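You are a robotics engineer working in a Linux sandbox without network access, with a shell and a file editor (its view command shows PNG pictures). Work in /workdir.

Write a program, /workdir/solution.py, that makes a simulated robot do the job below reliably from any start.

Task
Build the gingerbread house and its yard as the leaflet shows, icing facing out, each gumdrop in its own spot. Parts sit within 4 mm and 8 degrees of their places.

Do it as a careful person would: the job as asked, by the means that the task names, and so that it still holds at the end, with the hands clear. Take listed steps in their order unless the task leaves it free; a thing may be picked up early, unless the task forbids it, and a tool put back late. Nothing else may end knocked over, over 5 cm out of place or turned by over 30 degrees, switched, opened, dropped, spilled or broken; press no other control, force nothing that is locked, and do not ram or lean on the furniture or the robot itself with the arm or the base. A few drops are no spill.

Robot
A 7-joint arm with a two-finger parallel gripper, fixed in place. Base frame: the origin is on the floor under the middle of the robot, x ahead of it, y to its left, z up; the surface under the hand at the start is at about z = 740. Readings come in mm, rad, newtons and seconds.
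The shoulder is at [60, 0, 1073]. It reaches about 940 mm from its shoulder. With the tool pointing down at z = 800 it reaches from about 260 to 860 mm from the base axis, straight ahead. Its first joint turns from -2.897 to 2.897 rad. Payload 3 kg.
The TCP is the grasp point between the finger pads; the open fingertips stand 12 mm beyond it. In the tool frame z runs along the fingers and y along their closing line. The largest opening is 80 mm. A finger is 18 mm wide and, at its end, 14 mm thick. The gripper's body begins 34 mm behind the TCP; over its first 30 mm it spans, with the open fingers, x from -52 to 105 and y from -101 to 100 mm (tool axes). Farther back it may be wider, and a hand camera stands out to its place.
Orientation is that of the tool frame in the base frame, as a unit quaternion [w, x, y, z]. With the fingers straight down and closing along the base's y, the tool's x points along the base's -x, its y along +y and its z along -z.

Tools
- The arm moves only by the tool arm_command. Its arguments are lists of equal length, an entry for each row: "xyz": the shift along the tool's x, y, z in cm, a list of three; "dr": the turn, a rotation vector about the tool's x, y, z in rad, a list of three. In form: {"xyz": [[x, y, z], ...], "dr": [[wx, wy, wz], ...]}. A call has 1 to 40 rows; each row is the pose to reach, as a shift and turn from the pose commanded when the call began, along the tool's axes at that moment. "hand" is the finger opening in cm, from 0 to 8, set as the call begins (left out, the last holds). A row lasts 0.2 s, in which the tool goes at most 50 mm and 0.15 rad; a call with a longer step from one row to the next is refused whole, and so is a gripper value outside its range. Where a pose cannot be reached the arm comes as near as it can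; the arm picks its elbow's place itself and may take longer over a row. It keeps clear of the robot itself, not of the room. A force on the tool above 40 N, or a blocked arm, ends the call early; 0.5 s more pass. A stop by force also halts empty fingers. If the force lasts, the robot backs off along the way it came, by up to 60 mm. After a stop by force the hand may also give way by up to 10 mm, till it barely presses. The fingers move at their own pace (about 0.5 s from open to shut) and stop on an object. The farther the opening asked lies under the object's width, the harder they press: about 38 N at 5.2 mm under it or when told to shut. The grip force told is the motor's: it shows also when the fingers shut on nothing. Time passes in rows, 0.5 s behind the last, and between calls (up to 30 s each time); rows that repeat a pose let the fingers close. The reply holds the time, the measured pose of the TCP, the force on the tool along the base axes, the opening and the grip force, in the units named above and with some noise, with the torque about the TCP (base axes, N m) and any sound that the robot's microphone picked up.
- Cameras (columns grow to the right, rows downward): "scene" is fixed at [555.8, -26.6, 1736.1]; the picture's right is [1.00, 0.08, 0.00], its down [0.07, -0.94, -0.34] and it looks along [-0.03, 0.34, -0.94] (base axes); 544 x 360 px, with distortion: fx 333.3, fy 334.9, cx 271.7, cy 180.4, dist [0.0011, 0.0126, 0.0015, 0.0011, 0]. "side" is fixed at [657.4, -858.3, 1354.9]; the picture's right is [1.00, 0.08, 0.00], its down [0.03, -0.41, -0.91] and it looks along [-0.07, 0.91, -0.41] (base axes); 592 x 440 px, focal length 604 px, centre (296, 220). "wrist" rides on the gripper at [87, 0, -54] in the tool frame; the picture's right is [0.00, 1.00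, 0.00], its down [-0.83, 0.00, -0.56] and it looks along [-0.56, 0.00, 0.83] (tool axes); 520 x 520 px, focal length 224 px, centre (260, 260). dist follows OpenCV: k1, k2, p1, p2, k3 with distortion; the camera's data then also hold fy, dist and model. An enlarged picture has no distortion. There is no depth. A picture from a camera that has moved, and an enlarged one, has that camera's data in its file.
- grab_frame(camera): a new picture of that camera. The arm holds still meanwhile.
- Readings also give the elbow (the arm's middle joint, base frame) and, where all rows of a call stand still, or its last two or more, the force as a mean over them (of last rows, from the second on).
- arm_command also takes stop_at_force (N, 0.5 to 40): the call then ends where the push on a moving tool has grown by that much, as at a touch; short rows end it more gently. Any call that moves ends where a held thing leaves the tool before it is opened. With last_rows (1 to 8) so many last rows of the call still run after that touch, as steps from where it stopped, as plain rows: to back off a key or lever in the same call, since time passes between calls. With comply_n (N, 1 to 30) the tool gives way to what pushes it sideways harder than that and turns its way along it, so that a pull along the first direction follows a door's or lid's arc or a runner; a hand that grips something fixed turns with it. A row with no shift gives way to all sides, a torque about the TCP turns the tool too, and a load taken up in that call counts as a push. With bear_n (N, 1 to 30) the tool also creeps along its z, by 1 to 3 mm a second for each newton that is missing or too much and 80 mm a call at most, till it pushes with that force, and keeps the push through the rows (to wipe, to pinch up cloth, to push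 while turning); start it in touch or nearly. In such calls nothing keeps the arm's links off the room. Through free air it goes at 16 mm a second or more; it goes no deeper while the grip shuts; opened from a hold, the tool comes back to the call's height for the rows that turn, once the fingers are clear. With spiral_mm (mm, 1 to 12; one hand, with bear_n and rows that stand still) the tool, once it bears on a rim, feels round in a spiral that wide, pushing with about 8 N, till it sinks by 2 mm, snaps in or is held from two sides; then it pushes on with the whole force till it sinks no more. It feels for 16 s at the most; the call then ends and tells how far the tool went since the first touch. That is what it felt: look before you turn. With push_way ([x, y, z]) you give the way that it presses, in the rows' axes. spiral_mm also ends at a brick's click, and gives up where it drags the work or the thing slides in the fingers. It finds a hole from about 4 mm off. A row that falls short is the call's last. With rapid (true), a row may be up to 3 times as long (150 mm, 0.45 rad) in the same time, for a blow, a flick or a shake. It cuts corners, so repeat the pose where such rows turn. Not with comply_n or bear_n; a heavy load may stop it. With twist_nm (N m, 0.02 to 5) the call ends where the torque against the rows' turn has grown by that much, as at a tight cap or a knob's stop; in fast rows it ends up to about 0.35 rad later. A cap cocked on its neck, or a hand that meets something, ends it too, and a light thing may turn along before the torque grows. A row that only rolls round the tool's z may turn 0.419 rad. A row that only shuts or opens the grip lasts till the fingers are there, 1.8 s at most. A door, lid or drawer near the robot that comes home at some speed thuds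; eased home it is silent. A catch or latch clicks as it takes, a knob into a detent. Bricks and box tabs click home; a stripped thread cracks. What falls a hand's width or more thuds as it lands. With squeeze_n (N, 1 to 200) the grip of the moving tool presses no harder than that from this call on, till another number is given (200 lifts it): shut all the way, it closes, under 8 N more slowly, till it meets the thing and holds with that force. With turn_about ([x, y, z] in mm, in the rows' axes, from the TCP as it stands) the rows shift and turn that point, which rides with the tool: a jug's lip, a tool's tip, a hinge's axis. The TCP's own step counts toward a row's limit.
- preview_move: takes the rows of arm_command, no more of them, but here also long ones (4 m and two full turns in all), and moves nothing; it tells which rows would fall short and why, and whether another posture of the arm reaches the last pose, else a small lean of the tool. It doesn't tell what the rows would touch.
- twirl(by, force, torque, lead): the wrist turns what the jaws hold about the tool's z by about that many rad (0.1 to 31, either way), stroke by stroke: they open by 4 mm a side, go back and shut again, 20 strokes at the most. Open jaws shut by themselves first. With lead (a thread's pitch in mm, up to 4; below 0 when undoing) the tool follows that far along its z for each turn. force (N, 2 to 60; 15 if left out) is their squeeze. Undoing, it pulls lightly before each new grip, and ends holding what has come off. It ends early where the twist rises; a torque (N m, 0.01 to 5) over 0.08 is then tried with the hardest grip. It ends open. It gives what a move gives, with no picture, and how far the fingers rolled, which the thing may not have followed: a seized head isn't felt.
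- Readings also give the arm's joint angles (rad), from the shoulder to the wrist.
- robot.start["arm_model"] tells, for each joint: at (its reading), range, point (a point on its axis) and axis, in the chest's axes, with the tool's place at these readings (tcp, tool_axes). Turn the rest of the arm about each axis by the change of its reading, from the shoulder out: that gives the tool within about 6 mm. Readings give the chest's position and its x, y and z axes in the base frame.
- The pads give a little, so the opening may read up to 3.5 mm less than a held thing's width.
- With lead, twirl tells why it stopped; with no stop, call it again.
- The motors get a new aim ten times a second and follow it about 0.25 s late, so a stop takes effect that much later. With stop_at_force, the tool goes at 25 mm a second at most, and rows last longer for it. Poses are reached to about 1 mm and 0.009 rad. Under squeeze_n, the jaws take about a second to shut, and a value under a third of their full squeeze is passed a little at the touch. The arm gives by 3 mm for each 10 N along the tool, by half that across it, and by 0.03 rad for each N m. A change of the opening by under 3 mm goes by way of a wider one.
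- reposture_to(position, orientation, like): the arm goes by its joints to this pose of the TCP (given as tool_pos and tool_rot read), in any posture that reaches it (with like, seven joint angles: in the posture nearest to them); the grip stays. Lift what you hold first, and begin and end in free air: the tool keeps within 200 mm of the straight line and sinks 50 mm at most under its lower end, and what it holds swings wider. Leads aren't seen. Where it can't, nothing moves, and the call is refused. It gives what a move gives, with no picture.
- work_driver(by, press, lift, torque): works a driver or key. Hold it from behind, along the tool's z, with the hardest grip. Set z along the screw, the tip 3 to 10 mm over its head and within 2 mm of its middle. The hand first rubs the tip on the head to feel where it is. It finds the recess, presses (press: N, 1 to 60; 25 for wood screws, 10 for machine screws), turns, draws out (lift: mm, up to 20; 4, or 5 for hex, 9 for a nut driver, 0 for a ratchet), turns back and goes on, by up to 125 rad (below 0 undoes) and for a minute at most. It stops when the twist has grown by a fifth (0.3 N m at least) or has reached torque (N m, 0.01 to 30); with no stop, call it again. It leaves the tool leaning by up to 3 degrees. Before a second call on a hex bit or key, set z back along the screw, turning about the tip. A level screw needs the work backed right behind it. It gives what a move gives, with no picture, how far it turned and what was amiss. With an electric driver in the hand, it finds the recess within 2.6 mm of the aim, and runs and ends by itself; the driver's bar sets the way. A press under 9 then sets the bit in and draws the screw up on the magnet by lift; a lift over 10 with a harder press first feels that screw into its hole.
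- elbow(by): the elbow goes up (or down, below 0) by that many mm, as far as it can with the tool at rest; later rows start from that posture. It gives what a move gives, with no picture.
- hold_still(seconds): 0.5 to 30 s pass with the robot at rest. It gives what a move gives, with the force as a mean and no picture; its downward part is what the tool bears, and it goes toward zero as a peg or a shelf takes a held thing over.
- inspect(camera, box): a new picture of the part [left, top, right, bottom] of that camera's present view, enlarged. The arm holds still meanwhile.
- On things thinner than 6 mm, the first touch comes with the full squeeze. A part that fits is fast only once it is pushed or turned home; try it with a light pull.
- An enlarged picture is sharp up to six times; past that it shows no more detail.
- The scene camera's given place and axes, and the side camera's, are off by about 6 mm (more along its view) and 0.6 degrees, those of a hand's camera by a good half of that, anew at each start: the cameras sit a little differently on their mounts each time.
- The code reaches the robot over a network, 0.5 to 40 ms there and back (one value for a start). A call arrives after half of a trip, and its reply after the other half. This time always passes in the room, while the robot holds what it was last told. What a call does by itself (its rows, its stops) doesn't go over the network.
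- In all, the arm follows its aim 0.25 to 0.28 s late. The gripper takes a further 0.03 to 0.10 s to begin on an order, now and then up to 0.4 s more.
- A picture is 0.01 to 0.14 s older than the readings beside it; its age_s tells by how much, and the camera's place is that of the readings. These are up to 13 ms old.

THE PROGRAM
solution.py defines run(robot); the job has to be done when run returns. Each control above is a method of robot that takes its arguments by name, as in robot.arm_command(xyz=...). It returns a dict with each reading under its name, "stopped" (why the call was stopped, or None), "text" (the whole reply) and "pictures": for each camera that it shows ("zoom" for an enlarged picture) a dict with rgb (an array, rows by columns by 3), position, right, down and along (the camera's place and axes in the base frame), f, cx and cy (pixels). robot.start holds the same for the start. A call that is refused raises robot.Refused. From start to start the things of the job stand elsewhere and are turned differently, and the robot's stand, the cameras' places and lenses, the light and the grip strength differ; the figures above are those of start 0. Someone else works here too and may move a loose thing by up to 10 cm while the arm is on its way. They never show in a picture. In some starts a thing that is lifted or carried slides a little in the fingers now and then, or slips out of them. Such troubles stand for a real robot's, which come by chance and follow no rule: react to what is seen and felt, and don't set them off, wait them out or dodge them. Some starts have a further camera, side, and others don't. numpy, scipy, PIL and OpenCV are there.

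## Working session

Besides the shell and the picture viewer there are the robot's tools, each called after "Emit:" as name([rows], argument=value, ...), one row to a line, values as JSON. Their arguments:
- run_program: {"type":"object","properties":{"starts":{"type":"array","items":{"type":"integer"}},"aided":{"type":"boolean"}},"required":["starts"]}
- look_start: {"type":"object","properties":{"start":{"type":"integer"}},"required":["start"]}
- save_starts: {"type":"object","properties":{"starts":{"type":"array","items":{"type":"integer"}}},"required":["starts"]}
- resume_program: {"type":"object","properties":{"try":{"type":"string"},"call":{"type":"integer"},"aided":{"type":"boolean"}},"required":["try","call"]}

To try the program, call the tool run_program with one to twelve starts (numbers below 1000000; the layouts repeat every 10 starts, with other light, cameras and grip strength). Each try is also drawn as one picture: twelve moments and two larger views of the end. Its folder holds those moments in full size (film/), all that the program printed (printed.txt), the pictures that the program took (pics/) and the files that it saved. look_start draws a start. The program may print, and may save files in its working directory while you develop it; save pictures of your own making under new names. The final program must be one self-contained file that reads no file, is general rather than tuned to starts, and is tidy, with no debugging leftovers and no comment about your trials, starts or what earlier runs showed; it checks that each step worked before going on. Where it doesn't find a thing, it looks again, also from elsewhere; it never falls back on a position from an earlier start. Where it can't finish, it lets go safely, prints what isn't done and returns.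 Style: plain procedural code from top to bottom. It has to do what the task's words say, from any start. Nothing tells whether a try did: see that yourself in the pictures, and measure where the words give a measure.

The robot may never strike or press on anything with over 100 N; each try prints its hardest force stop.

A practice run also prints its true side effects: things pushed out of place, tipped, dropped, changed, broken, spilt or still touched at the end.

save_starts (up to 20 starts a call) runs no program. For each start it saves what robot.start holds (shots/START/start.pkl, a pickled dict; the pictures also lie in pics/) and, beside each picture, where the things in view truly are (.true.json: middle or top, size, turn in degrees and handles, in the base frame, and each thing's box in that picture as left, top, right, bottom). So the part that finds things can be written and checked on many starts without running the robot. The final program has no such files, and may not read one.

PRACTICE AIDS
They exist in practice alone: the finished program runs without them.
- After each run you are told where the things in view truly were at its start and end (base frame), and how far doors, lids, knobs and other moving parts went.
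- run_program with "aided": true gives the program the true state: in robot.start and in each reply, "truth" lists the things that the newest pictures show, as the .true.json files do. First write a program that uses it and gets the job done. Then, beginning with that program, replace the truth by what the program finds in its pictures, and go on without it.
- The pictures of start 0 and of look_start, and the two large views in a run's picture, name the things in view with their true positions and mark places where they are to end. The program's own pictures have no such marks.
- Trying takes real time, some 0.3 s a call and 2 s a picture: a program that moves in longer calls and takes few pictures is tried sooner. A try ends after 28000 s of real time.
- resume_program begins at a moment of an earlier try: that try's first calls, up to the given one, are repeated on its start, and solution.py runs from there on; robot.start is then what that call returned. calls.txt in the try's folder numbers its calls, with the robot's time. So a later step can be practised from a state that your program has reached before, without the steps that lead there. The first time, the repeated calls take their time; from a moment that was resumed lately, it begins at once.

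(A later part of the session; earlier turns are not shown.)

```bash
cd /workdir && cat mk.sh && ./mk.sh clean && wc -l solution.py && awk 'length>120' solution.py | head && python -m pyflakes solution.py 2>&1 | head; python -c "import ast;ast.parse(open('solution.py').read())"; sed -n 1,420p solution.py
```

```text
#!/bin/sh
# mk.sh [clean | extra files...]
cd /workdir
if [ "$1" = clean ]; then cat src/*.py > solution.py; else cat src/*.py dev/debug.py "$@" > solution.py; fi
python3 -c "exec(open('solution.py').read())" && wc -l solution.py
1684 solution.py
1684 solution.py
python3.13: No module named pyflakes
"""Build the gingerbread house and its yard.

The kit is described by the outlines of its parts.  Things are found by colour, then measured by fitting
their outlines to the edges in the hand camera's pictures.  Lengths are in mm, poses are 4 x 4 matrices.
"""
import contextlib
import itertools
from types import SimpleNamespace

import cv2
import numpy as np
from numpy.linalg import inv, norm
from scipy import ndimage
from scipy.optimize import least_squares
from scipy.spatial.transform import Rotation


# ---------------------------------------------------------------- poses

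def frame(x=0, y=0, z=0, yaw=0, pitch=0, roll=0):
    """A pose from a place and from turns in degrees."""
    pose = np.eye(4)
    pose[:3, :3] = Rotation.from_euler("ZYX", [yaw, pitch, roll], degrees=True).as_matrix()
    pose[:3, 3] = x, y, z
    return pose


def as_pose(step):
    """A pose from six numbers: a shift and a rotation vector."""
    pose = np.eye(4)
    pose[:3, :3] = Rotation.from_rotvec(step[3:]).as_matrix()
    pose[:3, 3] = step[:3]
    return pose


def as_step(pose):
    return np.r_[pose[:3, 3], Rotation.from_matrix(pose[:3, :3]).as_rotvec()]


def moved(pose, points):
    return np.asarray(points, float) @ pose[:3, :3].T + pose[:3, 3]


def raised(pose, height):
    return frame(z=height) @ pose


def backed(tool, length):
    """A tool pose drawn back as steeply as it can be without a shift along the fingers' closing line."""
    return frame(*length * unit([0, 0, 1] - tool[2, 1] * tool[:3, 1])) @ tool


def upright(pose):
    return frame(*pose[:3, 3], yaw=np.degrees(np.arctan2(pose[1, 0], pose[0, 0])))


def nearest_axis(vector):
    return np.eye(3)[abs(vector).argmax()] * np.sign(vector)


def unit(vectors):
    return vectors / (norm(vectors, axis=-1, keepdims=True) + 1e-12)


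def apart(first, second):
    """The distance and the angle in degrees between two poses."""
    step = as_step(inv(first) @ second)
    return norm(step[:3]), np.degrees(norm(step[3:]))


# ---------------------------------------------------------------- shapes

CELL = 0.5      # grid of a shape's distance map
BORDER = 15     # how far that map reaches beyond the outline
BEVEL = 0.6     # radius of the parts' edges


def mirrored(half):
    return list(half) + [(-x, z) for x, z in reversed(half) if x > 0]


def arc(x, y, radius, start, end, count):
    angles = np.radians(np.linspace(start, end, count))
    return [(round(x + radius * np.cos(a), 6), y + radius * np.sin(a)) for a in angles]


def rectangle(x, y, width, height):
    return [(x + a * width / 2, y + b * height / 2) for a, b in ((1, -1), (1, 1), (-1, 1), (-1, -1))]


def circle(x, y, diameter):
    return arc(x, y, diameter / 2, 0, 342, 20)


def rounded(width, height, radius):
    corners = rectangle(0, 0, width - 2 * radius, height - 2 * radius)
    return [p for k, (x, y) in enumerate(corners) for p in arc(x, y, radius, 90 * k - 90, 90 * k, 4)]


def spaced(start, end, spacing):
    count = max(1, int(round(norm(end - start) / spacing)))
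    return start + (end - start) * ((np.arange(count) + 0.5) / count)[:, None]


def sides(outline):
    """Start, end, direction and outward normal of each side of an anticlockwise outline in x and z."""
    corners = np.insert(np.array(outline, float), 1, 0, axis=1)
    ends = np.roll(corners, -1, axis=0)
    ways = unit(ends - corners)
    return list(zip(corners, ends, ways, np.cross([0, 1, 0], ways)))


def solid(outline, thickness, turned, at):
    corners = np.array(outline, float)
    low, high = corners.min(0), corners.max(0)
    inside = np.zeros(((high - low + 2 * BORDER) / CELL + 1).astype(int)[::-1], np.uint8)
    cv2.fillPoly(inside, [np.round((corners - low + BORDER) / CELL).astype(np.int32)], 1)
    field = ndimage.distance_transform_edt(1 - inside) - ndimage.distance_transform_edt(inside) + inside
    return SimpleNamespace(field=field.T * CELL, turned=turned, at=at, edges=None,
                           low=np.insert(low, 1, -thickness / 2), high=np.insert(high, 1, thickness / 2))


def slab(outline, thickness=6.75, at=np.eye(4), spacing=2.5, holes=()):
    """An outline in x and z with a thickness along y.  An edge sample is a point, a direction and two normals."""
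    shape = solid(outline, thickness, False, at)
    back = np.array([0, 1.0, 0])
    rims, edges = sides(outline), []
    for k, (start, end, way, out) in enumerate(rims):
        for face in (back, -back):
            edges += [(p + face * thickness / 2, way, out, face) for p in spaced(start, end, spacing)]
        before = rims[k - 1][3]
        if before @ way < -0.4:
            across = back * (thickness / 2 - 1)
            edges += [(p, back, out, before) for p in spaced(start - across, start + across, spacing / 3)]
    for hole in holes:
        for start, end, way, _ in sides(hole):
            edges += [(p - back * thickness / 2, way, -back, -back) for p in spaced(start, end, 3)]
    shape.edges = np.array(edges) @ at[:3, :3].T
    shape.edges[:, 0] += at[:3, 3]
    shape.points = shape.edges[:, 0]
    return shape


def lathed(profile):
    """A convex profile of radii and heights, turned about z."""
    shape = solid(mirrored(profile), 2 * max(r for r, _ in profile), True, np.eye(4))
    shape.points = np.array([(x, y, z) for r, z in profile for x, y in arc(0, 0, r, 0, 350, 36)])
    return shape


def plate(width, depth, radius, holes=()):
    """A board that lies on the table, with its origin in the middle of its top."""
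    return slab(rounded(width, depth, radius), PLATE, frame(z=-PLATE / 2, roll=-90), 5, holes)


def propped(width, height, lean):
    """A sheet that leans back.  The room behind it, where its props are, counts as solid."""
    sheet = slab(rectangle(0, height / 2 + 1.5, width, height), 6, frame(roll=-lean) @ frame(y=3), 8)
    _, depth, top = sheet.points.max(0)
    shape = slab([(0, 0), (depth, 0), (depth, top - 3), (depth - 5, top)], width, frame(yaw=90), 8)
    shape.edges, shape.points = sheet.edges, np.vstack([sheet.points, sheet.points * [1, 1, 0]])
    return shape


def tabbed(half_tab, half_outline):
    """A part with a tab, less the tab's chamfered tip."""
    return slab(mirrored([(half_tab, 0.9 - TAB), (half_tab, 0)] + half_outline))


def distance(shape, points):
    """The signed distance from a shape to points given in the axes of its outline."""
    x, y, z = np.moveaxis(points, -1, 0)
    flat = np.stack([np.hypot(x, y) if shape.turned else x, z], -1)
    cells = (flat - shape.low[::2] + BORDER) / CELL
    kept = np.clip(cells, 0, np.array(shape.field.shape) - 1)
    index = np.round(kept).astype(int)
    beside = shape.field[index[..., 0], index[..., 1]] + norm(cells - kept, axis=-1) * CELL
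    if shape.turned:
        return beside
    before = abs(y) - shape.high[1]
    return np.where((beside > 0) & (before > 0), np.hypot(beside, before), np.maximum(beside, before))


def near_to(points, cloud):
    return points[((points > cloud.min(0) - BORDER) & (points < cloud.max(0) + BORDER)).all(1)]


def gap(these, those):
    """The least distance between two lists of shapes with their poses, up to BORDER."""
    least = BORDER
    clouds = [[moved(pose, shape.points) for shape, pose in solids] for solids in (these, those)]
    for solids, own, other in ((these, *clouds), (those, *reversed(clouds))):
        points = near_to(np.vstack(other), np.vstack(own))
        for (shape, pose), cloud in zip(solids, own):
            near = near_to(points, cloud) if len(points) else ()
            if len(near):
                least = min(least, distance(shape, moved(inv(pose @ shape.at), near)).min())
    return least


def hidden(points, eye, solids):
    """Which points lie behind one of the solids as seen from the eye."""
    covered = np.zeros(len(points), bool)
    for shape, pose in solids:
        inward = inv(pose @ shape.at)
        start = moved(inward, points)
        ray = moved(inward, eye) - start + 1e-9
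        crossings = np.sort([(shape.low - start) / ray, (shape.high - start) / ray], axis=0)
        near, far = crossings[0].max(1).clip(0), crossings[1].min(1).clip(max=1)
        hit = (near < far) & ~covered
        if hit.any():
            along = np.linspace(near[hit], far[hit], 30)[..., None]
            covered[hit] = distance(shape, start[hit] + along * ray[hit]).min(0) < -0.6
    return covered


# ---------------------------------------------------------------- the kit and the leaflet's plan
# A part stands upright along its z with its icing toward -y.  Its origin is at the shoulder over its tab,
# or at its foot if it has no tab.

PLATE = 16
TAB = 9.6
RIDGE = 104
ROOF = 80.5
CHIMNEY = 40.6
HOUSE = frame(-30, 35)
RACKS = "house rack", "yard rack"
STANDS = "board", *RACKS
SPOTS = {"purple": 75, "green": 34, "yellow": -7, "red": -48}

HOLES = ([rectangle(-30, y, 60.4, 7.4) for y in (80, -10)] + [rectangle(x, 35, 7.4, 52.4) for x in (-74.5, 14.5)]
         + [rectangle(x, -86, 40.4, 7.4) for x in (-85, 25)] + [circle(x, -47, 10.5) for x in (-61, 1)]
         + [rectangle(-30, -20.5, 20.4, 7.4), rectangle(88, 0, 36.4, 7.4)]
         + [circle(-118, y, 21) for y in SPOTS.values()])

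BRANCHES = [(29.7, 0), (16.3, 35.9), (23.8, 35.9), (9.7, 63.5)]

SHAPES = {
    "board": plate(270.8, 200.6, 9, HOLES),
    "house rack": plate(150.2, 270.6, 5),
    "yard rack": plate(176.6, 170.6, 5),
    "leaflet": propped(420, 297, 30),
    "gable": tabbed(30, [(47.7, 0), (47.7, 34.5), (55.8, 34.5), (68.3, 46.8), (63.8, 51.3), (58.1, 45.6), (0, 103.7)]),
    "wall": tabbed(26, [(40.8, 0), (40.8, 53.6)]),
    "door": tabbed(10, [(14.9, 0)] + arc(0, 27.7, 14.9, 0, 90, 9)),
    "fence": tabbed(20, [(29.9, 0), (29.9, 22), (22.5, 29.6), (15, 21.6), (7.5, 29.6), (0, 21.6)]),
    "forked tree": tabbed(18, BRANCHES + [(5.2, 63.5), (4.1, 62), (4.1, 35.4)]),
    "pointed tree": slab(mirrored([(4.1, 36.3), (4.1, 1.5), (5.2, 0)] + BRANCHES + [(14.8, 63.5), (0, 87.7)])),
    "roof": slab(rectangle(0, ROOF / 2, 117.5, ROOF)),
    "chimney": slab(mirrored([(0, 13.5), (13.2, 0), (15.8, 0), (15.8, CHIMNEY)]), 21.7),
    "stick": lathed([(3.8, -10)] + [(5, z) for z in np.linspace(-8.8, 48.8, 12)] + [(3.8, 50)]),
    "gumdrop": lathed([(8.6, 0), (9.7, 1.1), (9.4, 7), (8.9, 13), (7.7, 17), (5.2, 19.8), (2.5, 20.8), (0.3, 21)]),
}


def roof_place(yaw):
    return HOUSE @ frame(z=RIDGE, yaw=yaw, roll=-45) @ frame(0, -3.5, -ROOF - 1)


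# name: kind, the rack that holds it, its place in that rack, its place on the board
PARTS = {
    "back gable": ("gable", "house rack", frame(0, 115), HOUSE @ frame(0, 45, yaw=180)),
    "front gable": ("gable", "house rack", frame(0, 69), HOUSE @ frame(0, -45)),
    "left wall": ("wall", "house rack", frame(0, -115), HOUSE @ frame(-44.5, yaw=-90)),
    "right wall": ("wall", "house rack", frame(0, -69), HOUSE @ frame(44.5, yaw=90)),
    "door": ("door", "yard rack", frame(-50, 0), HOUSE @ frame(0, -55.5)),
    **{f"{colour} gumdrop": ("gumdrop", None, None, frame(-118, y, -5)) for colour, y in SPOTS.items()},
    "left roof": ("roof", "house rack", frame(0, 23, -10), roof_place(-90)),
    "right roof": ("roof", "house rack", frame(0, -23, -10), roof_place(90)),
    "chimney": ("chimney", None, None, HOUSE @ frame(z=101)),
    "forked tree": ("forked tree", "yard rack", frame(-45, 60), frame(88, 0)),
    "pointed tree": ("pointed tree", "yard rack", frame(45, 60, -10), frame(88, 0, yaw=-90)),
    "left stick": ("stick", "yard rack", frame(5, 0), frame(-61, -47)),
    "right stick": ("stick", "yard rack", frame(55, 0), frame(1, -47)),
    "left fence": ("fence", "yard rack", frame(-45, -60), frame(-85, -86)),
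    "right fence": ("fence", "yard rack", frame(45, -60), frame(25, -86)),
}

# The hand, in the tool's axes.
FINGER = slab([(0, 12), (0, -6), (9, -6), (18, -22), (12, -23), (12, -34), (27, -34), (27, -23), (14.3, -5),
               (14.3, 12)], 18.5, frame(yaw=90))
PALM = slab(mirrored([(32, -100), (21, -42), (18, -34)]), 202, spacing=5)
FITTINGS = [slab(rectangle(-41, -67, 22, 35), 32),
            slab([(84, -79), (105, -66), (90, -48), (70, -62), (74, -69), (25, -87), (25, -96)], 24),
            lathed([(55, z) for z in range(-270, -99, 17)])]
# The forearm, in axes at the wrist: x toward the elbow and z along the wrist's hinge.
FOREARM = [lathed([(60, z) for z in range(-55, 116, 17)] + [(45, 130)]),
           slab(rectangle(130, 80, 200, 80), 80, spacing=8)]


# ---------------------------------------------------------------- where things are believed to be

def kind_of(name):
    return PARTS[name][0] if name in PARTS else name


def shape_of(name):
    return SHAPES[kind_of(name)]


def pose_of(cell, name):
    """cell.things holds, for each known thing, what carries it (None for the table) and its pose on that."""
    if name in (None, "hand"):
        return cell.tool if name else np.eye(4)
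    carrier, pose = cell.things[name]
    return pose_of(cell, carrier) @ pose


def carried_by(cell, carrier):
    return [name for name, (holder, _) in cell.things.items() if holder == carrier]


def solids_but(cell, names):
    """The shape and pose of all things whose place is known, but for some."""
    return [(shape_of(name), pose_of(cell, name)) for name, (carrier, _) in cell.things.items()
            if name not in names and carrier in (None, "hand", *cell.things)]


def fingers(tool, opening):
    return [(FINGER, tool @ frame(yaw=yaw) @ frame(y=opening / 2)) for yaw in (0, 180)]


def whole_hand(tool, opening):
    return fingers(tool, opening) + [(shape, tool) for shape in [PALM] + FITTINGS]


# ---------------------------------------------------------------- pictures

def camera_pose(picture):
    axes = Rotation.from_matrix(np.c_[picture["right"], picture["down"], picture["along"]])
    return as_pose(np.r_[picture["position"], axes.as_rotvec()])


def make_view(picture, pose, hand=()):
    smooth = cv2.GaussianBlur(np.asarray(picture["rgb"], np.float32), (0, 0), 0.8)
    slopes = [cv2.Sobel(smooth, -1, dx, 1 - dx, scale=1 / 8) for dx in (1, 0)]
    return SimpleNamespace(rgb=smooth, slopes=slopes, pose=pose, hand=list(hand), focal=picture["f"],
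                           centre=np.array([picture["cx"], picture["cy"]]) - 0.5)


def project(view, points):
    local = moved(inv(view.pose), points)
    return local[..., :2] / np.maximum(local[..., 2:], 1e-3) * view.focal + view.centre


def sample(image, pixels, outside=0):
    pixels = np.clip(pixels, -9, 9999).astype(np.float32)
    return cv2.remap(image, pixels, None, cv2.INTER_LINEAR, borderValue=outside)


def look(cell, points=None):
    """A picture from the hand camera, enlarged round the given points."""
    pose, lens = cell.tool @ cell.mount, cell.robot.start["pictures"]["wrist"]
    size = min(np.shape(lens["rgb"])[:2])
    middle, half = np.full(2, size / 2), size / 2
    if points is not None:
        wide = SimpleNamespace(pose=pose, focal=lens["f"], centre=np.array([lens["cx"], lens["cy"]]))
        pixels = project(wide, points).clip(0, size)
        half = np.clip(np.ptp(pixels, axis=0).max() / 2 + 25, size / 8, half)
        middle = np.clip((pixels.min(0) + pixels.max(0)) / 2, half, size - half)
    reply = cell.robot.inspect(camera="wrist", box=np.r_[middle - half, middle + half].clip(0, size).tolist())
    hand = fingers(cell.tool @ frame(1, 0, 1), cell.reply["width"] - 1) + [(PALM, cell.tool @ frame(2, 0, 2))]
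    return make_view(reply["pictures"]["zoom"], pose, hand)


def overview(cell):
    """An undistorted picture from the fixed camera over the table."""
    rows, columns = np.shape(cell.robot.start["pictures"]["scene"]["rgb"])[:2]
    picture = cell.robot.inspect(camera="scene", box=[0, 0, columns, rows])["pictures"]["zoom"]
    return make_view(picture, camera_pose(picture))


# ---------------------------------------------------------------- finding things by colour
# A colour is log(red / green) and log(blue / green), less the table's: a stretch from pale to deep, and a spread.

COLOURS = {
    "table": ((0.02, 0.02), (0.13, -0.18), 0.09),
    "snow": ((0.16, 0.17), (0.22, 0.11), 0.06),
    "cream": ((0.19, 0.09), (0.28, -0.02), 0.06),
    "wood": ((0.31, -0.08), (0.5, -0.38), 0.08),
    "brown": ((0.6, -0.2), (1.1, -0.6), 0.16),
    "fir": ((-0.15, -0.4), (-0.45, -0.65), 0.14),
    "red": ((0.85, 0.05), (1.9, 0.1), 0.22),
    "green": ((-0.5, -0.4), (-1.3, -1.1), 0.2),
    "yellow": ((0.34, -0.8), (0.5, -2.4), 0.22),
    "purple": ((0.45, 0.55), (0.95, 1.25), 0.2),
}


def grid(xs, ys, z):
    return np.array([(x, y, z) for x in xs for y in ys], float)


def ring(width, depth, z, spacing=40):
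    corners = np.array([(x, y, z) for x, y in rectangle(0, 0, width, depth)])
    return np.vstack([spaced(a, b, spacing) for a, b in zip(corners, np.roll(corners, 1, axis=0))])


def on_leaflet(xs, ups):
    return moved(frame(roll=60), grid(xs, ups, 0))


# name: least score, search grid, turns to try, and points of the thing with their colour and their weight
PATTERNS = {
    "board": (0.7, 6, range(0, 180, 5), [
        ("snow", ring(254, 184, 0), 0.4), ("table", ring(300, 230, -8), 0.4),
        ("snow", grid((-50, 0, 50), (-30, 30), 0), 0.2)]),
    "house rack": (0.58, 6, range(0, 180, 5), [
        ("wood", ring(136, 256, 0), 0.35), ("table", ring(174, 294, -8), 0.35),
        ("brown", grid((-30, 30), range(-115, 116, 46), 35), 0.3)]),
    "yard rack": (0.65, 6, range(0, 360, 6), [
        ("wood", ring(162, 156, 0), 0.45), ("table", ring(200, 194, -8), 0.4),
        ("fir", grid((-55, -35, 35, 55), (60,), 25), 0.15)]),
    "leaflet": (0.7, 8, range(0, 360, 4), [
        ("snow", on_leaflet(range(-200, 201, 50), (8,)), 0.35),
        ("snow", on_leaflet((-202, -100, 0, 100, 202), (95, 180)), 0.15),
        ("table", grid(range(-200, 201, 80), (-16,), 0), 0.35), ("table", on_leaflet((-226, 226), (8,)), 0.15)]),
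    "chimney": (0.65, 3, range(0, 180, 15), [
        ("cream", grid((-11, 0, 11), (-6, 6), 41), 0.7), ("cream", ring(46, 36, 41, 14), -0.7),
        ("table", ring(90, 90, 20, 30), 0.3)]),
```

```bash
cd /workdir && cat > /tmp/unused.py <<'E'
import ast,re,sys,collections
src=open('solution.py').read()
t=ast.parse(src)
names=collections.Counter(n.id for n in ast.walk(t) if isinstance(n,ast.Name) and isinstance(n.ctx,ast.Load))
tops=[]
for n in t.body:
    if isinstance(n,(ast.FunctionDef,ast.ClassDef)): tops.append(n.name)
    elif isinstance(n,ast.Assign):
        for x in n.targets:
            tops+= [m.id for m in ast.walk(x) if isinstance(m,ast.Name)]
    elif isinstance(n,(ast.Import,ast.ImportFrom)):
        tops+=[(a.asname or a.name) for a in n.names]
print('unused top',[x for x in tops if not names[x]])
print('dups',[x for x,c in collections.Counter(tops).items() if c>1])
for f in t.body:
    if isinstance(f,ast.FunctionDef):
        st={n.id for n in ast.walk(f) if isinstance(n,ast.Name) and isinstance(n.ctx,ast.Store)}|{a.arg for n in ast.walk(f) if isinstance(n,ast.arguments) for a in n.args}
        ld={n.id for n in ast.walk(f) if isinstance(n,ast.Name) and isinstance(n.ctx,ast.Load)}
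        u=[x for x in st-ld if x!='_']
        s=[x for x in st if x in tops]
        if u or s: print(f.name,'unused',u,'shadow',s)
E
python /tmp/unused.py; grep -n "open(\|truth\|imwrite\|\.save\|pickle\|start [0-9]\|trial" solution.py; cp solution.py /tmp/clean_b.py
```

```text
unused top ['run']
dups []
```

```bash
cd /workdir && sed -n 420,900p solution.py
```

```text
        ("table", ring(90, 90, 20, 30), 0.3)]),
    **{f"{colour} gumdrop": (0.65, 3, (0,), [
        (colour, grid((-4, 0, 4), (-4, 0, 4), 10), 0.7), (colour, ring(36, 36, 10, 12), -0.7),
        ("table", ring(44, 44, 10, 14), 0.3)]) for colour in SPOTS},
}


def likeness(view, colour):
    """How well each pixel matches a colour, from 0 to 1.  The table is the greenest large area in view."""
    logs = np.log(view.rgb + 4)
    tint = logs[..., ::2] - logs[..., 1:2]
    lit = cv2.blur(tint, (5, 5))[view.rgb[..., 1] >= np.percentile(view.rgb[..., 1], 25)]
    greenness = -lit @ [0.62, 0.38]
    pale, deep, spread = COLOURS[colour]
    tint = tint - np.median(lit[greenness >= np.percentile(greenness, 80)], axis=0) - pale
    stretch = np.subtract(deep, pale)
    off = tint - np.clip(tint @ stretch / (stretch @ stretch), 0, 1)[..., None] * stretch
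    return (1 / (1 + (norm(off, axis=-1) / spread) ** 4)).astype(np.float32)


def covered_by(view, solids):
    mask = np.zeros(view.rgb.shape[:2], np.uint8)
    for shape, pose in solids:
        points = moved(pose, shape.points)
        points = points[moved(inv(view.pose), points)[:, 2] > 5]
        if len(points):
            cv2.fillConvexPoly(mask, cv2.convexHull(project(view, points).astype(np.int32)), 1)
    return mask > 0


def guesses(view, name, middle, reach, others):
    """The poses round a point at which a thing's colours match a view best, each with its score."""
    _, step, turns, pattern = PATTERNS[name]
    known = covered_by(view, others + view.hand)
    size = 2 * reach // step + 1
    pad = int(max(norm(points[:, :2], axis=1).max() for _, points, _ in pattern) / step) + 2
    ticks = (np.arange(size + 2 * pad) - pad) * step - reach
    floor = np.stack(np.meshgrid(ticks, ticks, [0], indexing="ij"), -1)[:, :, 0] + middle
    layers = []
    for colour, points, weight in pattern:
        match = np.where(known, np.float32(0.2), likeness(view, colour))
        for height in np.unique(points[:, 2]):
            layer = sample(match, project(view, floor + [0, 0, height]), 0.2) * (weight / len(points))
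            layers.append((layer, points[points[:, 2] == height]))
    best, best_turn = np.zeros((size, size), np.float32), np.zeros((size, size))
    for turn in turns:
        score = np.zeros_like(best)
        for layer, points in layers:
            for i, j, _ in np.round(moved(frame(yaw=turn), points) / step).astype(int) + pad:
                score += layer[i:i + size, j:j + size]
        best_turn[score > best] = turn
        best = np.maximum(best, score)
    floor = floor[pad:-pad, pad:-pad]
    for _ in range(2):
        peak = np.unravel_index(best.argmax(), best.shape)
        yield best[peak], frame(*floor[peak], yaw=best_turn[peak])
        best[norm(floor - floor[peak], axis=-1) < 12 * step] = 0


# ---------------------------------------------------------------- measuring things by their edges

def slab_edges(shape, eye):
    """Points, directions and weights of the edges that face the eye.  Creases count less than silhouettes."""
    point, way, first, second = np.moveaxis(shape.edges, 1, 0)
    sight = unit(eye - point)
    facing = np.stack([(first * sight).sum(1), (second * sight).sum(1)])
    cosine = (first * second).sum(1, keepdims=True)
    crease = (facing.min(0) > 0.03) & (cosine[:, 0] < 0.99)
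    grazed = unit(np.cross(way, sight))
    grazed *= np.sign((grazed * (first + second)).sum(1, keepdims=True))
    out = np.where((facing.min(0) > 0.03)[:, None], unit(first + second), grazed)
    point = point + BEVEL * (out - (first + second) / (1 + cosine))
    seen = facing.max(0) > 0.03
    return point[seen], way[seen], np.where(crease, 0.3, 1)[seen]


def lathed_edges(shape, eye):
    """Points, directions and weights along the silhouette of a turned shape."""
    ahead = unit(shape.points.mean(0) - eye)
    rays = shape.points - eye
    flat = rays @ np.linalg.svd(ahead[None])[2][1:].T / (rays @ ahead)[:, None]
    hull = cv2.convexHull((1000 * flat).astype(np.float32), returnPoints=False).ravel()
    hull = np.r_[hull, hull[0]]
    length = np.r_[0, np.cumsum(norm(np.diff(flat[hull], axis=0), axis=1))]
    stations = np.linspace(0, length[-1], 60, endpoint=False)
    point = np.stack([np.interp(stations, length, axis) for axis in shape.points[hull].T], -1)
    return point, unit(np.roll(point, 1, axis=0) - np.roll(point, -1, axis=0)), np.ones(len(point))


def edge_profiles(view, members, pose, others, span):
    """For each edge sample in sight: how strong an edge the picture has across it, pixel by pixel, how many
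    pixels it moves with each of the pose's six freedoms, and its weight.  span is how far the pose may be off."""
    eye, found = view.pose[:3, 3], []
    for shape, at in members:
        point, way, weight = (lathed_edges if shape.turned else slab_edges)(shape, moved(inv(pose @ at), eye))
        found.append((moved(at, point), way @ at[:3, :3].T, weight))
    local, way, weight = (np.concatenate(column) for column in zip(*found))
    pixel = project(view, moved(pose, local))
    seen = ((pixel > 3) & (pixel < np.array(view.rgb.shape[1::-1]) - 4)).all(1)
    seen[seen] = ~hidden(moved(pose, local[seen]), eye, view.hand + others + [(s, pose @ at) for s, at in members])
    if not seen.any():
        return None
    local, way, weight, pixel = local[seen], way[seen], weight[seen], pixel[seen]
    along = unit(project(view, moved(pose, local + 0.1 * way)) - pixel)
    across = along[:, ::-1] * [-1, 1]
    rates = np.stack([((project(view, moved(pose @ as_pose(step), local)) - pixel) * across).sum(1) / 1e-4
                      for step in 1e-4 * np.eye(6)], -1)
    reach = int(min(norm(rates * span, axis=1).max() * 1.5, 150)) + 6
    strip = pixel[:, None] + np.arange(-reach, reach + 1)[:, None] * across[:, None]
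    slope = np.stack([sample(image, strip) for image in view.slopes], -1)
    strength = (norm(np.einsum("nscd,nd->nsc", slope, across), axis=-1)
                - 0.7 * norm(np.einsum("nscd,nd->nsc", slope, along), axis=-1)).clip(0)
    brightness = sample(view.rgb, strip[:, reach - 3:reach + 4]).mean((1, 2))
    return strength / (1.5 + 0.04 * brightness)[:, None], rates, weight


def best_shift(profiles, span):
    """The step within the span, on a grid, that lays the most samples on edges."""
    steps = np.array(list(itertools.product(*[np.linspace(-s, s, 13) if s else [0] for s in span])))
    score = 0
    for strength, rates, weight in profiles:
        blur = np.median(norm(rates * span, axis=1)) / 12 + 0.5
        offsets = np.arange(-int(3 * blur), int(3 * blur) + 1)
        response = ndimage.grey_dilation(strength / (1 + strength), structure=-0.1 * (offsets[None] / blur) ** 2)
        index = np.round(steps @ rates.T + strength.shape[1] // 2).astype(int).clip(0, strength.shape[1] - 1)
        score = score + response[np.arange(len(weight)), index] @ weight
    return steps[np.argmax(score - 0.3 * norm(steps / (span + 1e-9), axis=1))]


def nearest_edges(strength, window):
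    """The offset in pixels and the clearness, from 0 to 1, of the best edge near the middle of each profile."""
    left, middle, right = strength[:, :-2], strength[:, 1:-1], strength[:, 2:]
    offsets = np.arange(middle.shape[1]) - middle.shape[1] // 2
    clear = middle / (1 + middle) * ((middle > left) & (middle >= right))
    chosen = np.arange(len(middle)), np.argmax(clear ** 2 * np.exp(-0.5 * (offsets / window) ** 2), axis=1)
    fraction = 0.5 * (right - left)[chosen] / np.maximum((2 * middle - left - right)[chosen], 1e-6)
    return offsets[chosen[1]] + fraction.clip(-0.5, 0.5), clear[chosen]


def freedoms(x=0, y=0, z=0, roll=0, pitch=0, yaw=0):
    return np.r_[x, y, z, np.radians([roll, pitch, yaw])]


def fit(views, members, pose, others, span, play=None, telling=(1, 1, 1)):
    """Fit a rigid group of shapes to views.  The pose is searched within span, then refined within play.
    Returns the pose and the share of the edges in sight that were found.  For that share, an edge counts
    the more, the more it tells about shifts along the telling axes."""
    play = span if play is None else play
    searching, rounds, share = span.any(), 3, 0
    while rounds:
        profiles = [edge_profiles(view, members, pose, others, span * searching) for view in views]
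        profiles = [profile for profile in profiles if profile]
        if sum(len(weight) for _, _, weight in profiles) < 12:
            return pose, 0
        rates, weight = (np.concatenate([profile[k] for profile in profiles]) for k in (1, 2))
        if searching:
            pose = pose @ as_pose(best_shift(profiles, span))
            span = span / 3
            searching = np.median(norm(rates * span, axis=1)) > 2
            continue
        offset, clear = np.concatenate([nearest_edges(profile[0], rounds) for profile in profiles], axis=1)
        slopes, step = rates * play, np.zeros(6)
        for scale in (rounds, 1, 0.7, 0.5, 0.5):
            trust = weight * clear ** 2 / (1 + ((offset - slopes @ step) / scale) ** 2)
            step = np.linalg.solve(slopes.T * trust @ slopes + np.eye(6), slopes.T * trust @ offset)
        pose = pose @ as_pose(step * play)
        near = np.maximum(1.2, 0.4 * norm(rates[:, :3], axis=1))
        share = np.average(np.clip(5 * clear - 1.5, 0, 1) * np.exp(-((offset - slopes @ step) / near) ** 2),
                           weights=weight * (0.1 + norm(unit(rates[:, :3]) * telling, axis=1)))
        rounds -= 1
    return pose, share


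# ---------------------------------------------------------------- moving

ROW_MM = 42
ROW_DEGREES = 7.5
UPPER_ARM, LOWER_ARM, ELBOW_OFFSET, WRIST_OFFSET, TOOL_LENGTH = 327, 393, 84, 88, 207
CRUISE = 290    # height of the tool over the table on its way from place to place
MOST_TILT = 65  # degrees that the tool may lean


def note(cell, reply):
    w, x, y, z = reply["tool_rot"]
    cell.reply = reply
    cell.tool = as_pose(np.r_[reply["tool_pos"], Rotation.from_quat([x, y, z, w]).as_rotvec()])


def as_rows(start, poses):
    steps = np.array([as_step(inv(start) @ pose) for pose in poses])
    for before, turn in zip(steps[:, 3:], steps[1:, 3:]):
        other_way = turn - 2 * np.pi * unit(turn)
        if norm(other_way - before) < norm(turn - before):
            turn[:] = other_way
    return {"xyz": (steps[:, :3] / 10).tolist(), "dr": steps[:, 3:].tolist()}


def follow(cell, poses, **options):
    """Run through poses, one for each row.  Tells whether the arm got to the end without a stop."""
    poses = [cell.tool] + poses
    for k in range(1, len(poses), 40):
        note(cell, cell.robot.arm_command(**as_rows(poses[k - 1], poses[k:k + 40]), **options))
        if cell.reply["stopped"]:
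            return False
    return True


def line(start, goal, pace=ROW_MM):
    length, angle = apart(start, goal)
    count = int(max(length / pace, angle / ROW_DEGREES)) + 1
    return [start @ as_pose(as_step(inv(start) @ goal) * k / count) for k in range(1, count + 1)]


def go(cell, goal, pace=20):
    return follow(cell, line(cell.tool, goal, pace) + [goal])


def feel(cell, goal, force=5, pace=4):
    """Go slowly and stop at a touch."""
    return follow(cell, line(cell.tool, goal, pace) + [goal], stop_at_force=force)


def set_fingers(cell, opening):
    follow(cell, [cell.tool] * 3, hand=opening / 10)


def settle(cell, goal, rider, tolerance):
    """Correct the tool's pose until a frame that rides with it is where the goal has it, above all along its y."""
    for attempt in range(8):
        miss = moved(goal, rider[:3, 3]) - moved(cell.tool, rider[:3, 3])
        along, across, _ = (miss * [1, 1, 0]) @ (goal @ rider)[:3, :3]
        askew = apart(cell.tool, goal)[1] > 0.55
        if np.hypot(0.6 * along, across) < tolerance + 0.04 * attempt and abs(miss[2]) < 1 and not askew:
            break
        if not feel(cell, goal if askew else frame(*miss * np.where(abs(miss) > 1.5, 1, 0.7)) @ cell.tool):
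            return False
    return np.hypot(along, across) < 2


def to_polar(cell, tool, spin_near=None):
    """A tool pose as bearing, radius and height from the shoulder, two leans and a spin, angles in degrees."""
    x, y, z = tool[:3, 3] - cell.shoulder
    bearing = np.degrees(np.arctan2(y, x))
    turn = (frame(yaw=-bearing) @ tool @ frame(pitch=180))[:3, :3]
    aside, outward, spin = Rotation.from_matrix(turn).as_euler("XYZ", degrees=True)
    near = cell.easy_spin if spin_near is None else spin_near
    return np.array([bearing, np.hypot(x, y), z, aside, outward, (spin - near + 180) % 360 - 180 + near])


def from_polar(cell, polar):
    bearing, radius, z, aside, outward, spin = polar
    return (frame(*cell.shoulder, yaw=bearing) @ frame(radius, 0, z, roll=aside) @ frame(pitch=outward)
            @ frame(yaw=spin, pitch=180))


def aloft(cell, polar):
    return np.array([polar[0], np.clip(polar[1], 340, 720), cell.table + CRUISE - cell.shoulder[2], 0, 0, polar[5]])


def route(cell, goals):
    """The rows of a way that rises, swings round the robot and comes down to each of the goals in turn."""
    stops = [to_polar(cell, cell.tool, -np.degrees(cell.reply["joint angles"][6]))]
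    for goal in goals:
        stops += [aloft(cell, stops[-1]), aloft(cell, to_polar(cell, goal)), to_polar(cell, goal)]
    poses = []
    for start, end in zip(stops, stops[1:]):
        swing, outward, rise, *leans, spin = end - start
        length = norm([np.radians(swing) * max(start[1], end[1]), outward, rise])
        count = int(max(length / ROW_MM, (norm(leans) + abs(swing + spin)) / ROW_DEGREES)) + 1
        poses += [from_polar(cell, polar) for polar in np.linspace(start, end, count + 1)[1:]]
    return poses


def reachable(cell, goals):
    poses = route(cell, goals)
    stride = len(poses) // 30 + 1
    kept = [pose for k, pose in enumerate(poses) if k % stride == 0 or any(np.allclose(pose, g) for g in goals)]
    return "would fall short" not in cell.robot.preview_move(**as_rows(cell.tool, kept))


def raise_elbow(cell):
    """If the elbow has swung aside, rise to cruising height and bring it back over the arm."""
    if abs(cell.reply["joint angles"][2]) > 0.7:
        polar = aloft(cell, to_polar(cell, cell.tool))
        goal = from_polar(cell, polar)
        go(cell, goal, ROW_MM)
        with contextlib.suppress(cell.robot.Refused):
            note(cell, cell.robot.reposture_to(
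                position=goal[:3, 3].tolist(),
                orientation=np.roll(Rotation.from_matrix(goal[:3, :3]).as_quat(), 1).tolist(),
                like=np.radians([polar[0], 10, 0, 115, 0, 55, -polar[5]]).tolist()))


def travel(cell, goal, **options):
    """Go to a pose over the top of everything, and by feel where the hand comes down close to things.
    Tells whether the tool got there."""
    raise_elbow(cell)
    others = solids_but(cell, carried_by(cell, "hand"))
    tight = [height for height in range(0, 100, 20) if gap(whole_hand(raised(goal, height), 40)[2:], others) < 14]
    over = raised(goal, max(tight) + 20) if tight else goal
    poses = route(cell, [over])
    if not follow(cell, poses[:-1] + line(poses[-2], over, ROW_MM / 3) + [over], **options):
        return False
    if tight and not feel(cell, goal):
        return False
    length, angle = apart(cell.tool, goal)
    return length < 15 and angle < 4


def tilt_of(tool):
    return np.degrees(np.arccos(np.clip(-tool[2, 2], -1, 1)))


def wrist_of(cell, tool):
    """The axes of the forearm at the wrist for a tool pose, with the elbow up."""
    back, flange = -tool[:3, 2], moved(tool, (0, 0, -TOOL_LENGTH))
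    wrist, left = flange, np.cross([0, 0, 1], flange - cell.shoulder)
    for _ in range(4):
        reach = wrist - cell.shoulder
        along = min((reach @ reach + UPPER_ARM ** 2 - LOWER_ARM ** 2) / (2 * norm(reach)), UPPER_ARM)
        elbow = cell.shoulder + along * unit(reach) + np.sqrt(UPPER_ARM ** 2 - along ** 2) * unit(np.cross(reach, left))
        axis = unit(elbow - wrist + ELBOW_OFFSET * unit(np.cross(wrist - elbow, left)))
        hinge = unit(np.cross(back, axis))
        hinge = hinge if hinge @ left > 0 else -hinge
        wrist = flange + WRIST_OFFSET * np.cross(back, hinge)
    return np.vstack([np.c_[axis, np.cross(hinge, axis), hinge, wrist], [0, 0, 0, 1]])


def strain(cell, tool):
    """How near a pose takes the arm to the ends of its reach, to a straight wrist and to the ends of its turn."""
    wrist = wrist_of(cell, tool)
    stretch, hand = norm(wrist[:3, 3] - cell.shoulder), inv(wrist) @ tool
    bend = np.degrees(np.arctan2(-hand[1, 2], -hand[0, 2]))
    spin = (np.degrees(np.arctan2(-hand[2, 0], hand[2, 1])) - cell.easy_spin + 180) % 360 - 180
    if stretch > 718:
        return np.inf
    excess = [(stretch - 660) / 20, (300 - stretch) / 20, (20 - bend) / 16, (abs(spin) - 130) / 15]
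    return norm(np.maximum(0, excess)) ** 2


# ---------------------------------------------------------------- keeping track of things

ENOUGH = 0.47   # share of a thing's edges that has to be found in a picture


def put(cell, name, carrier, pose):
    cell.things[name] = carrier, inv(pose_of(cell, carrier)) @ pose


def members_of(cell, name):
    return [(shape_of(name), np.eye(4))] + [(shape_of(part), cell.things[part][1]) for part in carried_by(cell, name)]


def points_of(cell, name):
    return np.vstack([moved(pose_of(cell, name) @ at, shape.points) for shape, at in members_of(cell, name)])


def measure(cell, name, views, span, play=None, guess=None):
    """Fit a thing, with all that it carries, to views."""
    others = solids_but(cell, [name] + carried_by(cell, name))
    return fit(views, members_of(cell, name), pose_of(cell, name) if guess is None else guess, others, span, play)


def track(cell, name, views):
    """Update the place of a thing that stands on the table.  Tells whether it is still about where it was."""
    shape = shape_of(name)
    pose, share = measure(cell, name, views, freedoms(5, 5, yaw=0 if shape.turned else 200 / shape.high[0]))
    if share > ENOUGH:
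        put(cell, name, None, pose)
    return share > ENOUGH


def viewpoint(cell, point, spin=0):
    """A pose at cruising height from which the hand camera sees a point past the fingers."""
    polar = to_polar(cell, frame(*point, pitch=180))
    polar[5] = spin
    beside = from_polar(cell, polar) @ frame(x=70)
    return from_polar(cell, aloft(cell, to_polar(cell, beside)))


def wide_views(cell, views):
    """The views given, then new ones, first from here and then from all over the table."""
    yield from list(views)
    for radius, swing in [(None, None)] + list(itertools.product((560, 340), (-35, 35, 0, -75, 75))):
        if radius:
            travel(cell, from_polar(cell, aloft(cell, [cell.ahead + swing, radius, 0, 0, 0, 0])))
        for take in (overview, look):
            views.append(take(cell))
            yield views[-1]


def confirm(cell, name, guess):
    """Look closely at a guessed place and measure the thing there.  Tells whether it is that thing."""
    put(cell, name, None, guess)
    travel(cell, viewpoint(cell, guess[:3, 3]))
    points = points_of(cell, name)
    view = look(cell, np.vstack([points + shift for shift in ring(50, 50, 0)]))
    others = solids_but(cell, [name] + carried_by(cell, name))
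    score, guess = next(guesses(view, name, guess[:3, 3], 12 * PATTERNS[name][1], others))
    shape = shape_of(name)
    span = freedoms(9, 9, yaw=0 if shape.turned else np.clip(400 / shape.high[0], 5, 25))
    play = span + freedoms(z=5, roll=1, pitch=1) * (name == "leaflet" or not cell.calibrated)
    flips = (0, 180) if name in STANDS else (0, 60, 120) if name == "chimney" else (0,)
    pose, share = max((measure(cell, name, [view], span, play, guess @ frame(yaw=flip)) for flip in flips),
                      key=lambda result: result[1])
    put(cell, name, None, pose)
    return score > PATTERNS[name][0] - 0.15 and share > ENOUGH


def seek(cell, name, views):
    """Find a thing anywhere on the table."""
    level = cell.table + (PLATE if name in STANDS else 0)
    for view in wide_views(cell, views):
        for score, guess in guesses(view, name, (0, 0, level), 1100, solids_but(cell, [name] + carried_by(cell, name))):
            if score > PATTERNS[name][0] and confirm(cell, name, guess):
                return
    raise RuntimeError(f"the {name} was not found")


def seek_again(cell, name):
    """Find a thing that has been moved.  A half-empty rack can look alike from both ends, so a rack is taken
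    to have turned the shorter way."""
    before = pose_of(cell, name)
    if not confirm(cell, name, before):
        seek(cell, name, [])
    if name in RACKS and apart(before, pose_of(cell, name))[1] > 90:
        put(cell, name, None, pose_of(cell, name) @ frame(yaw=180))


def calibrate(cell):
    """Measure the hand camera's mount and the table's height from views of the board from all round."""
    board, tools, views = upright(pose_of(cell, "board")), [], []
    for spin, lean, away in ((-90, 10, 290), (-20, -40, 260), (45, 5, 300), (110, -40, 280), (180, 0, 270)):
        polar = to_polar(cell, board @ frame(pitch=180))
        polar[5] = spin
        tool = from_polar(cell, polar) @ frame(pitch=-lean)
        go(cell, tool @ frame(*-moved(cell.mount, (0, -0.15 * away, away))), ROW_MM)
        follow(cell, [cell.tool] * 2)
        tools.append(cell.tool)
        views.append(look(cell, points_of(cell, "board")))
    points = SHAPES["board"].points
    for span in (freedoms(12, 12, yaw=2), freedoms()):
        fits = [measure(cell, "board", [view], span, freedoms(5, 5, 5, 1, 1, 1)) for view in views]
        seen = [(view, tool, project(view, moved(pose, points)))
                for view, tool, (pose, share) in zip(views, tools, fits) if share > ENOUGH]
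        if len(seen) < 4:
            raise RuntimeError("the board could not be measured")

        def misfit(values):
            put(cell, "board", None, board @ frame(*values[6:]))
            for view, tool in zip(views, tools):
                view.pose = tool @ cell.mount @ frame(*values[:6])
            return np.ravel([project(view, points_of(cell, "board")) - pixels for view, _, pixels in seen])

        best = least_squares(misfit, np.zeros(10), loss="soft_l1", f_scale=0.5).x
        misfit(best)
    cell.mount = cell.mount @ frame(*best[:6])
    cell.table = pose_of(cell, "board")[2, 3] - PLATE
    cell.calibrated = True


def survey(cell):
    views = []
    seek(cell, "board", views)
    calibrate(cell)
    for rack in RACKS:
        cell.things.update({name: (rack, at) for name, (_, holder, at, _) in PARTS.items() if holder == rack})
        seek(cell, rack, views)
    for name in ["leaflet"] + [name for name in PARTS if name not in cell.things]:
        seek(cell, name, views)


# ---------------------------------------------------------------- finding a part that has fallen

ICED = "gable", "wall", "door", "roof"
NEARBY = 130    # how far round a point a part is sought at a time


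def views_round(cell, point, reach):
    views = []
    for spin in (-90, 0, 90, 180):
```

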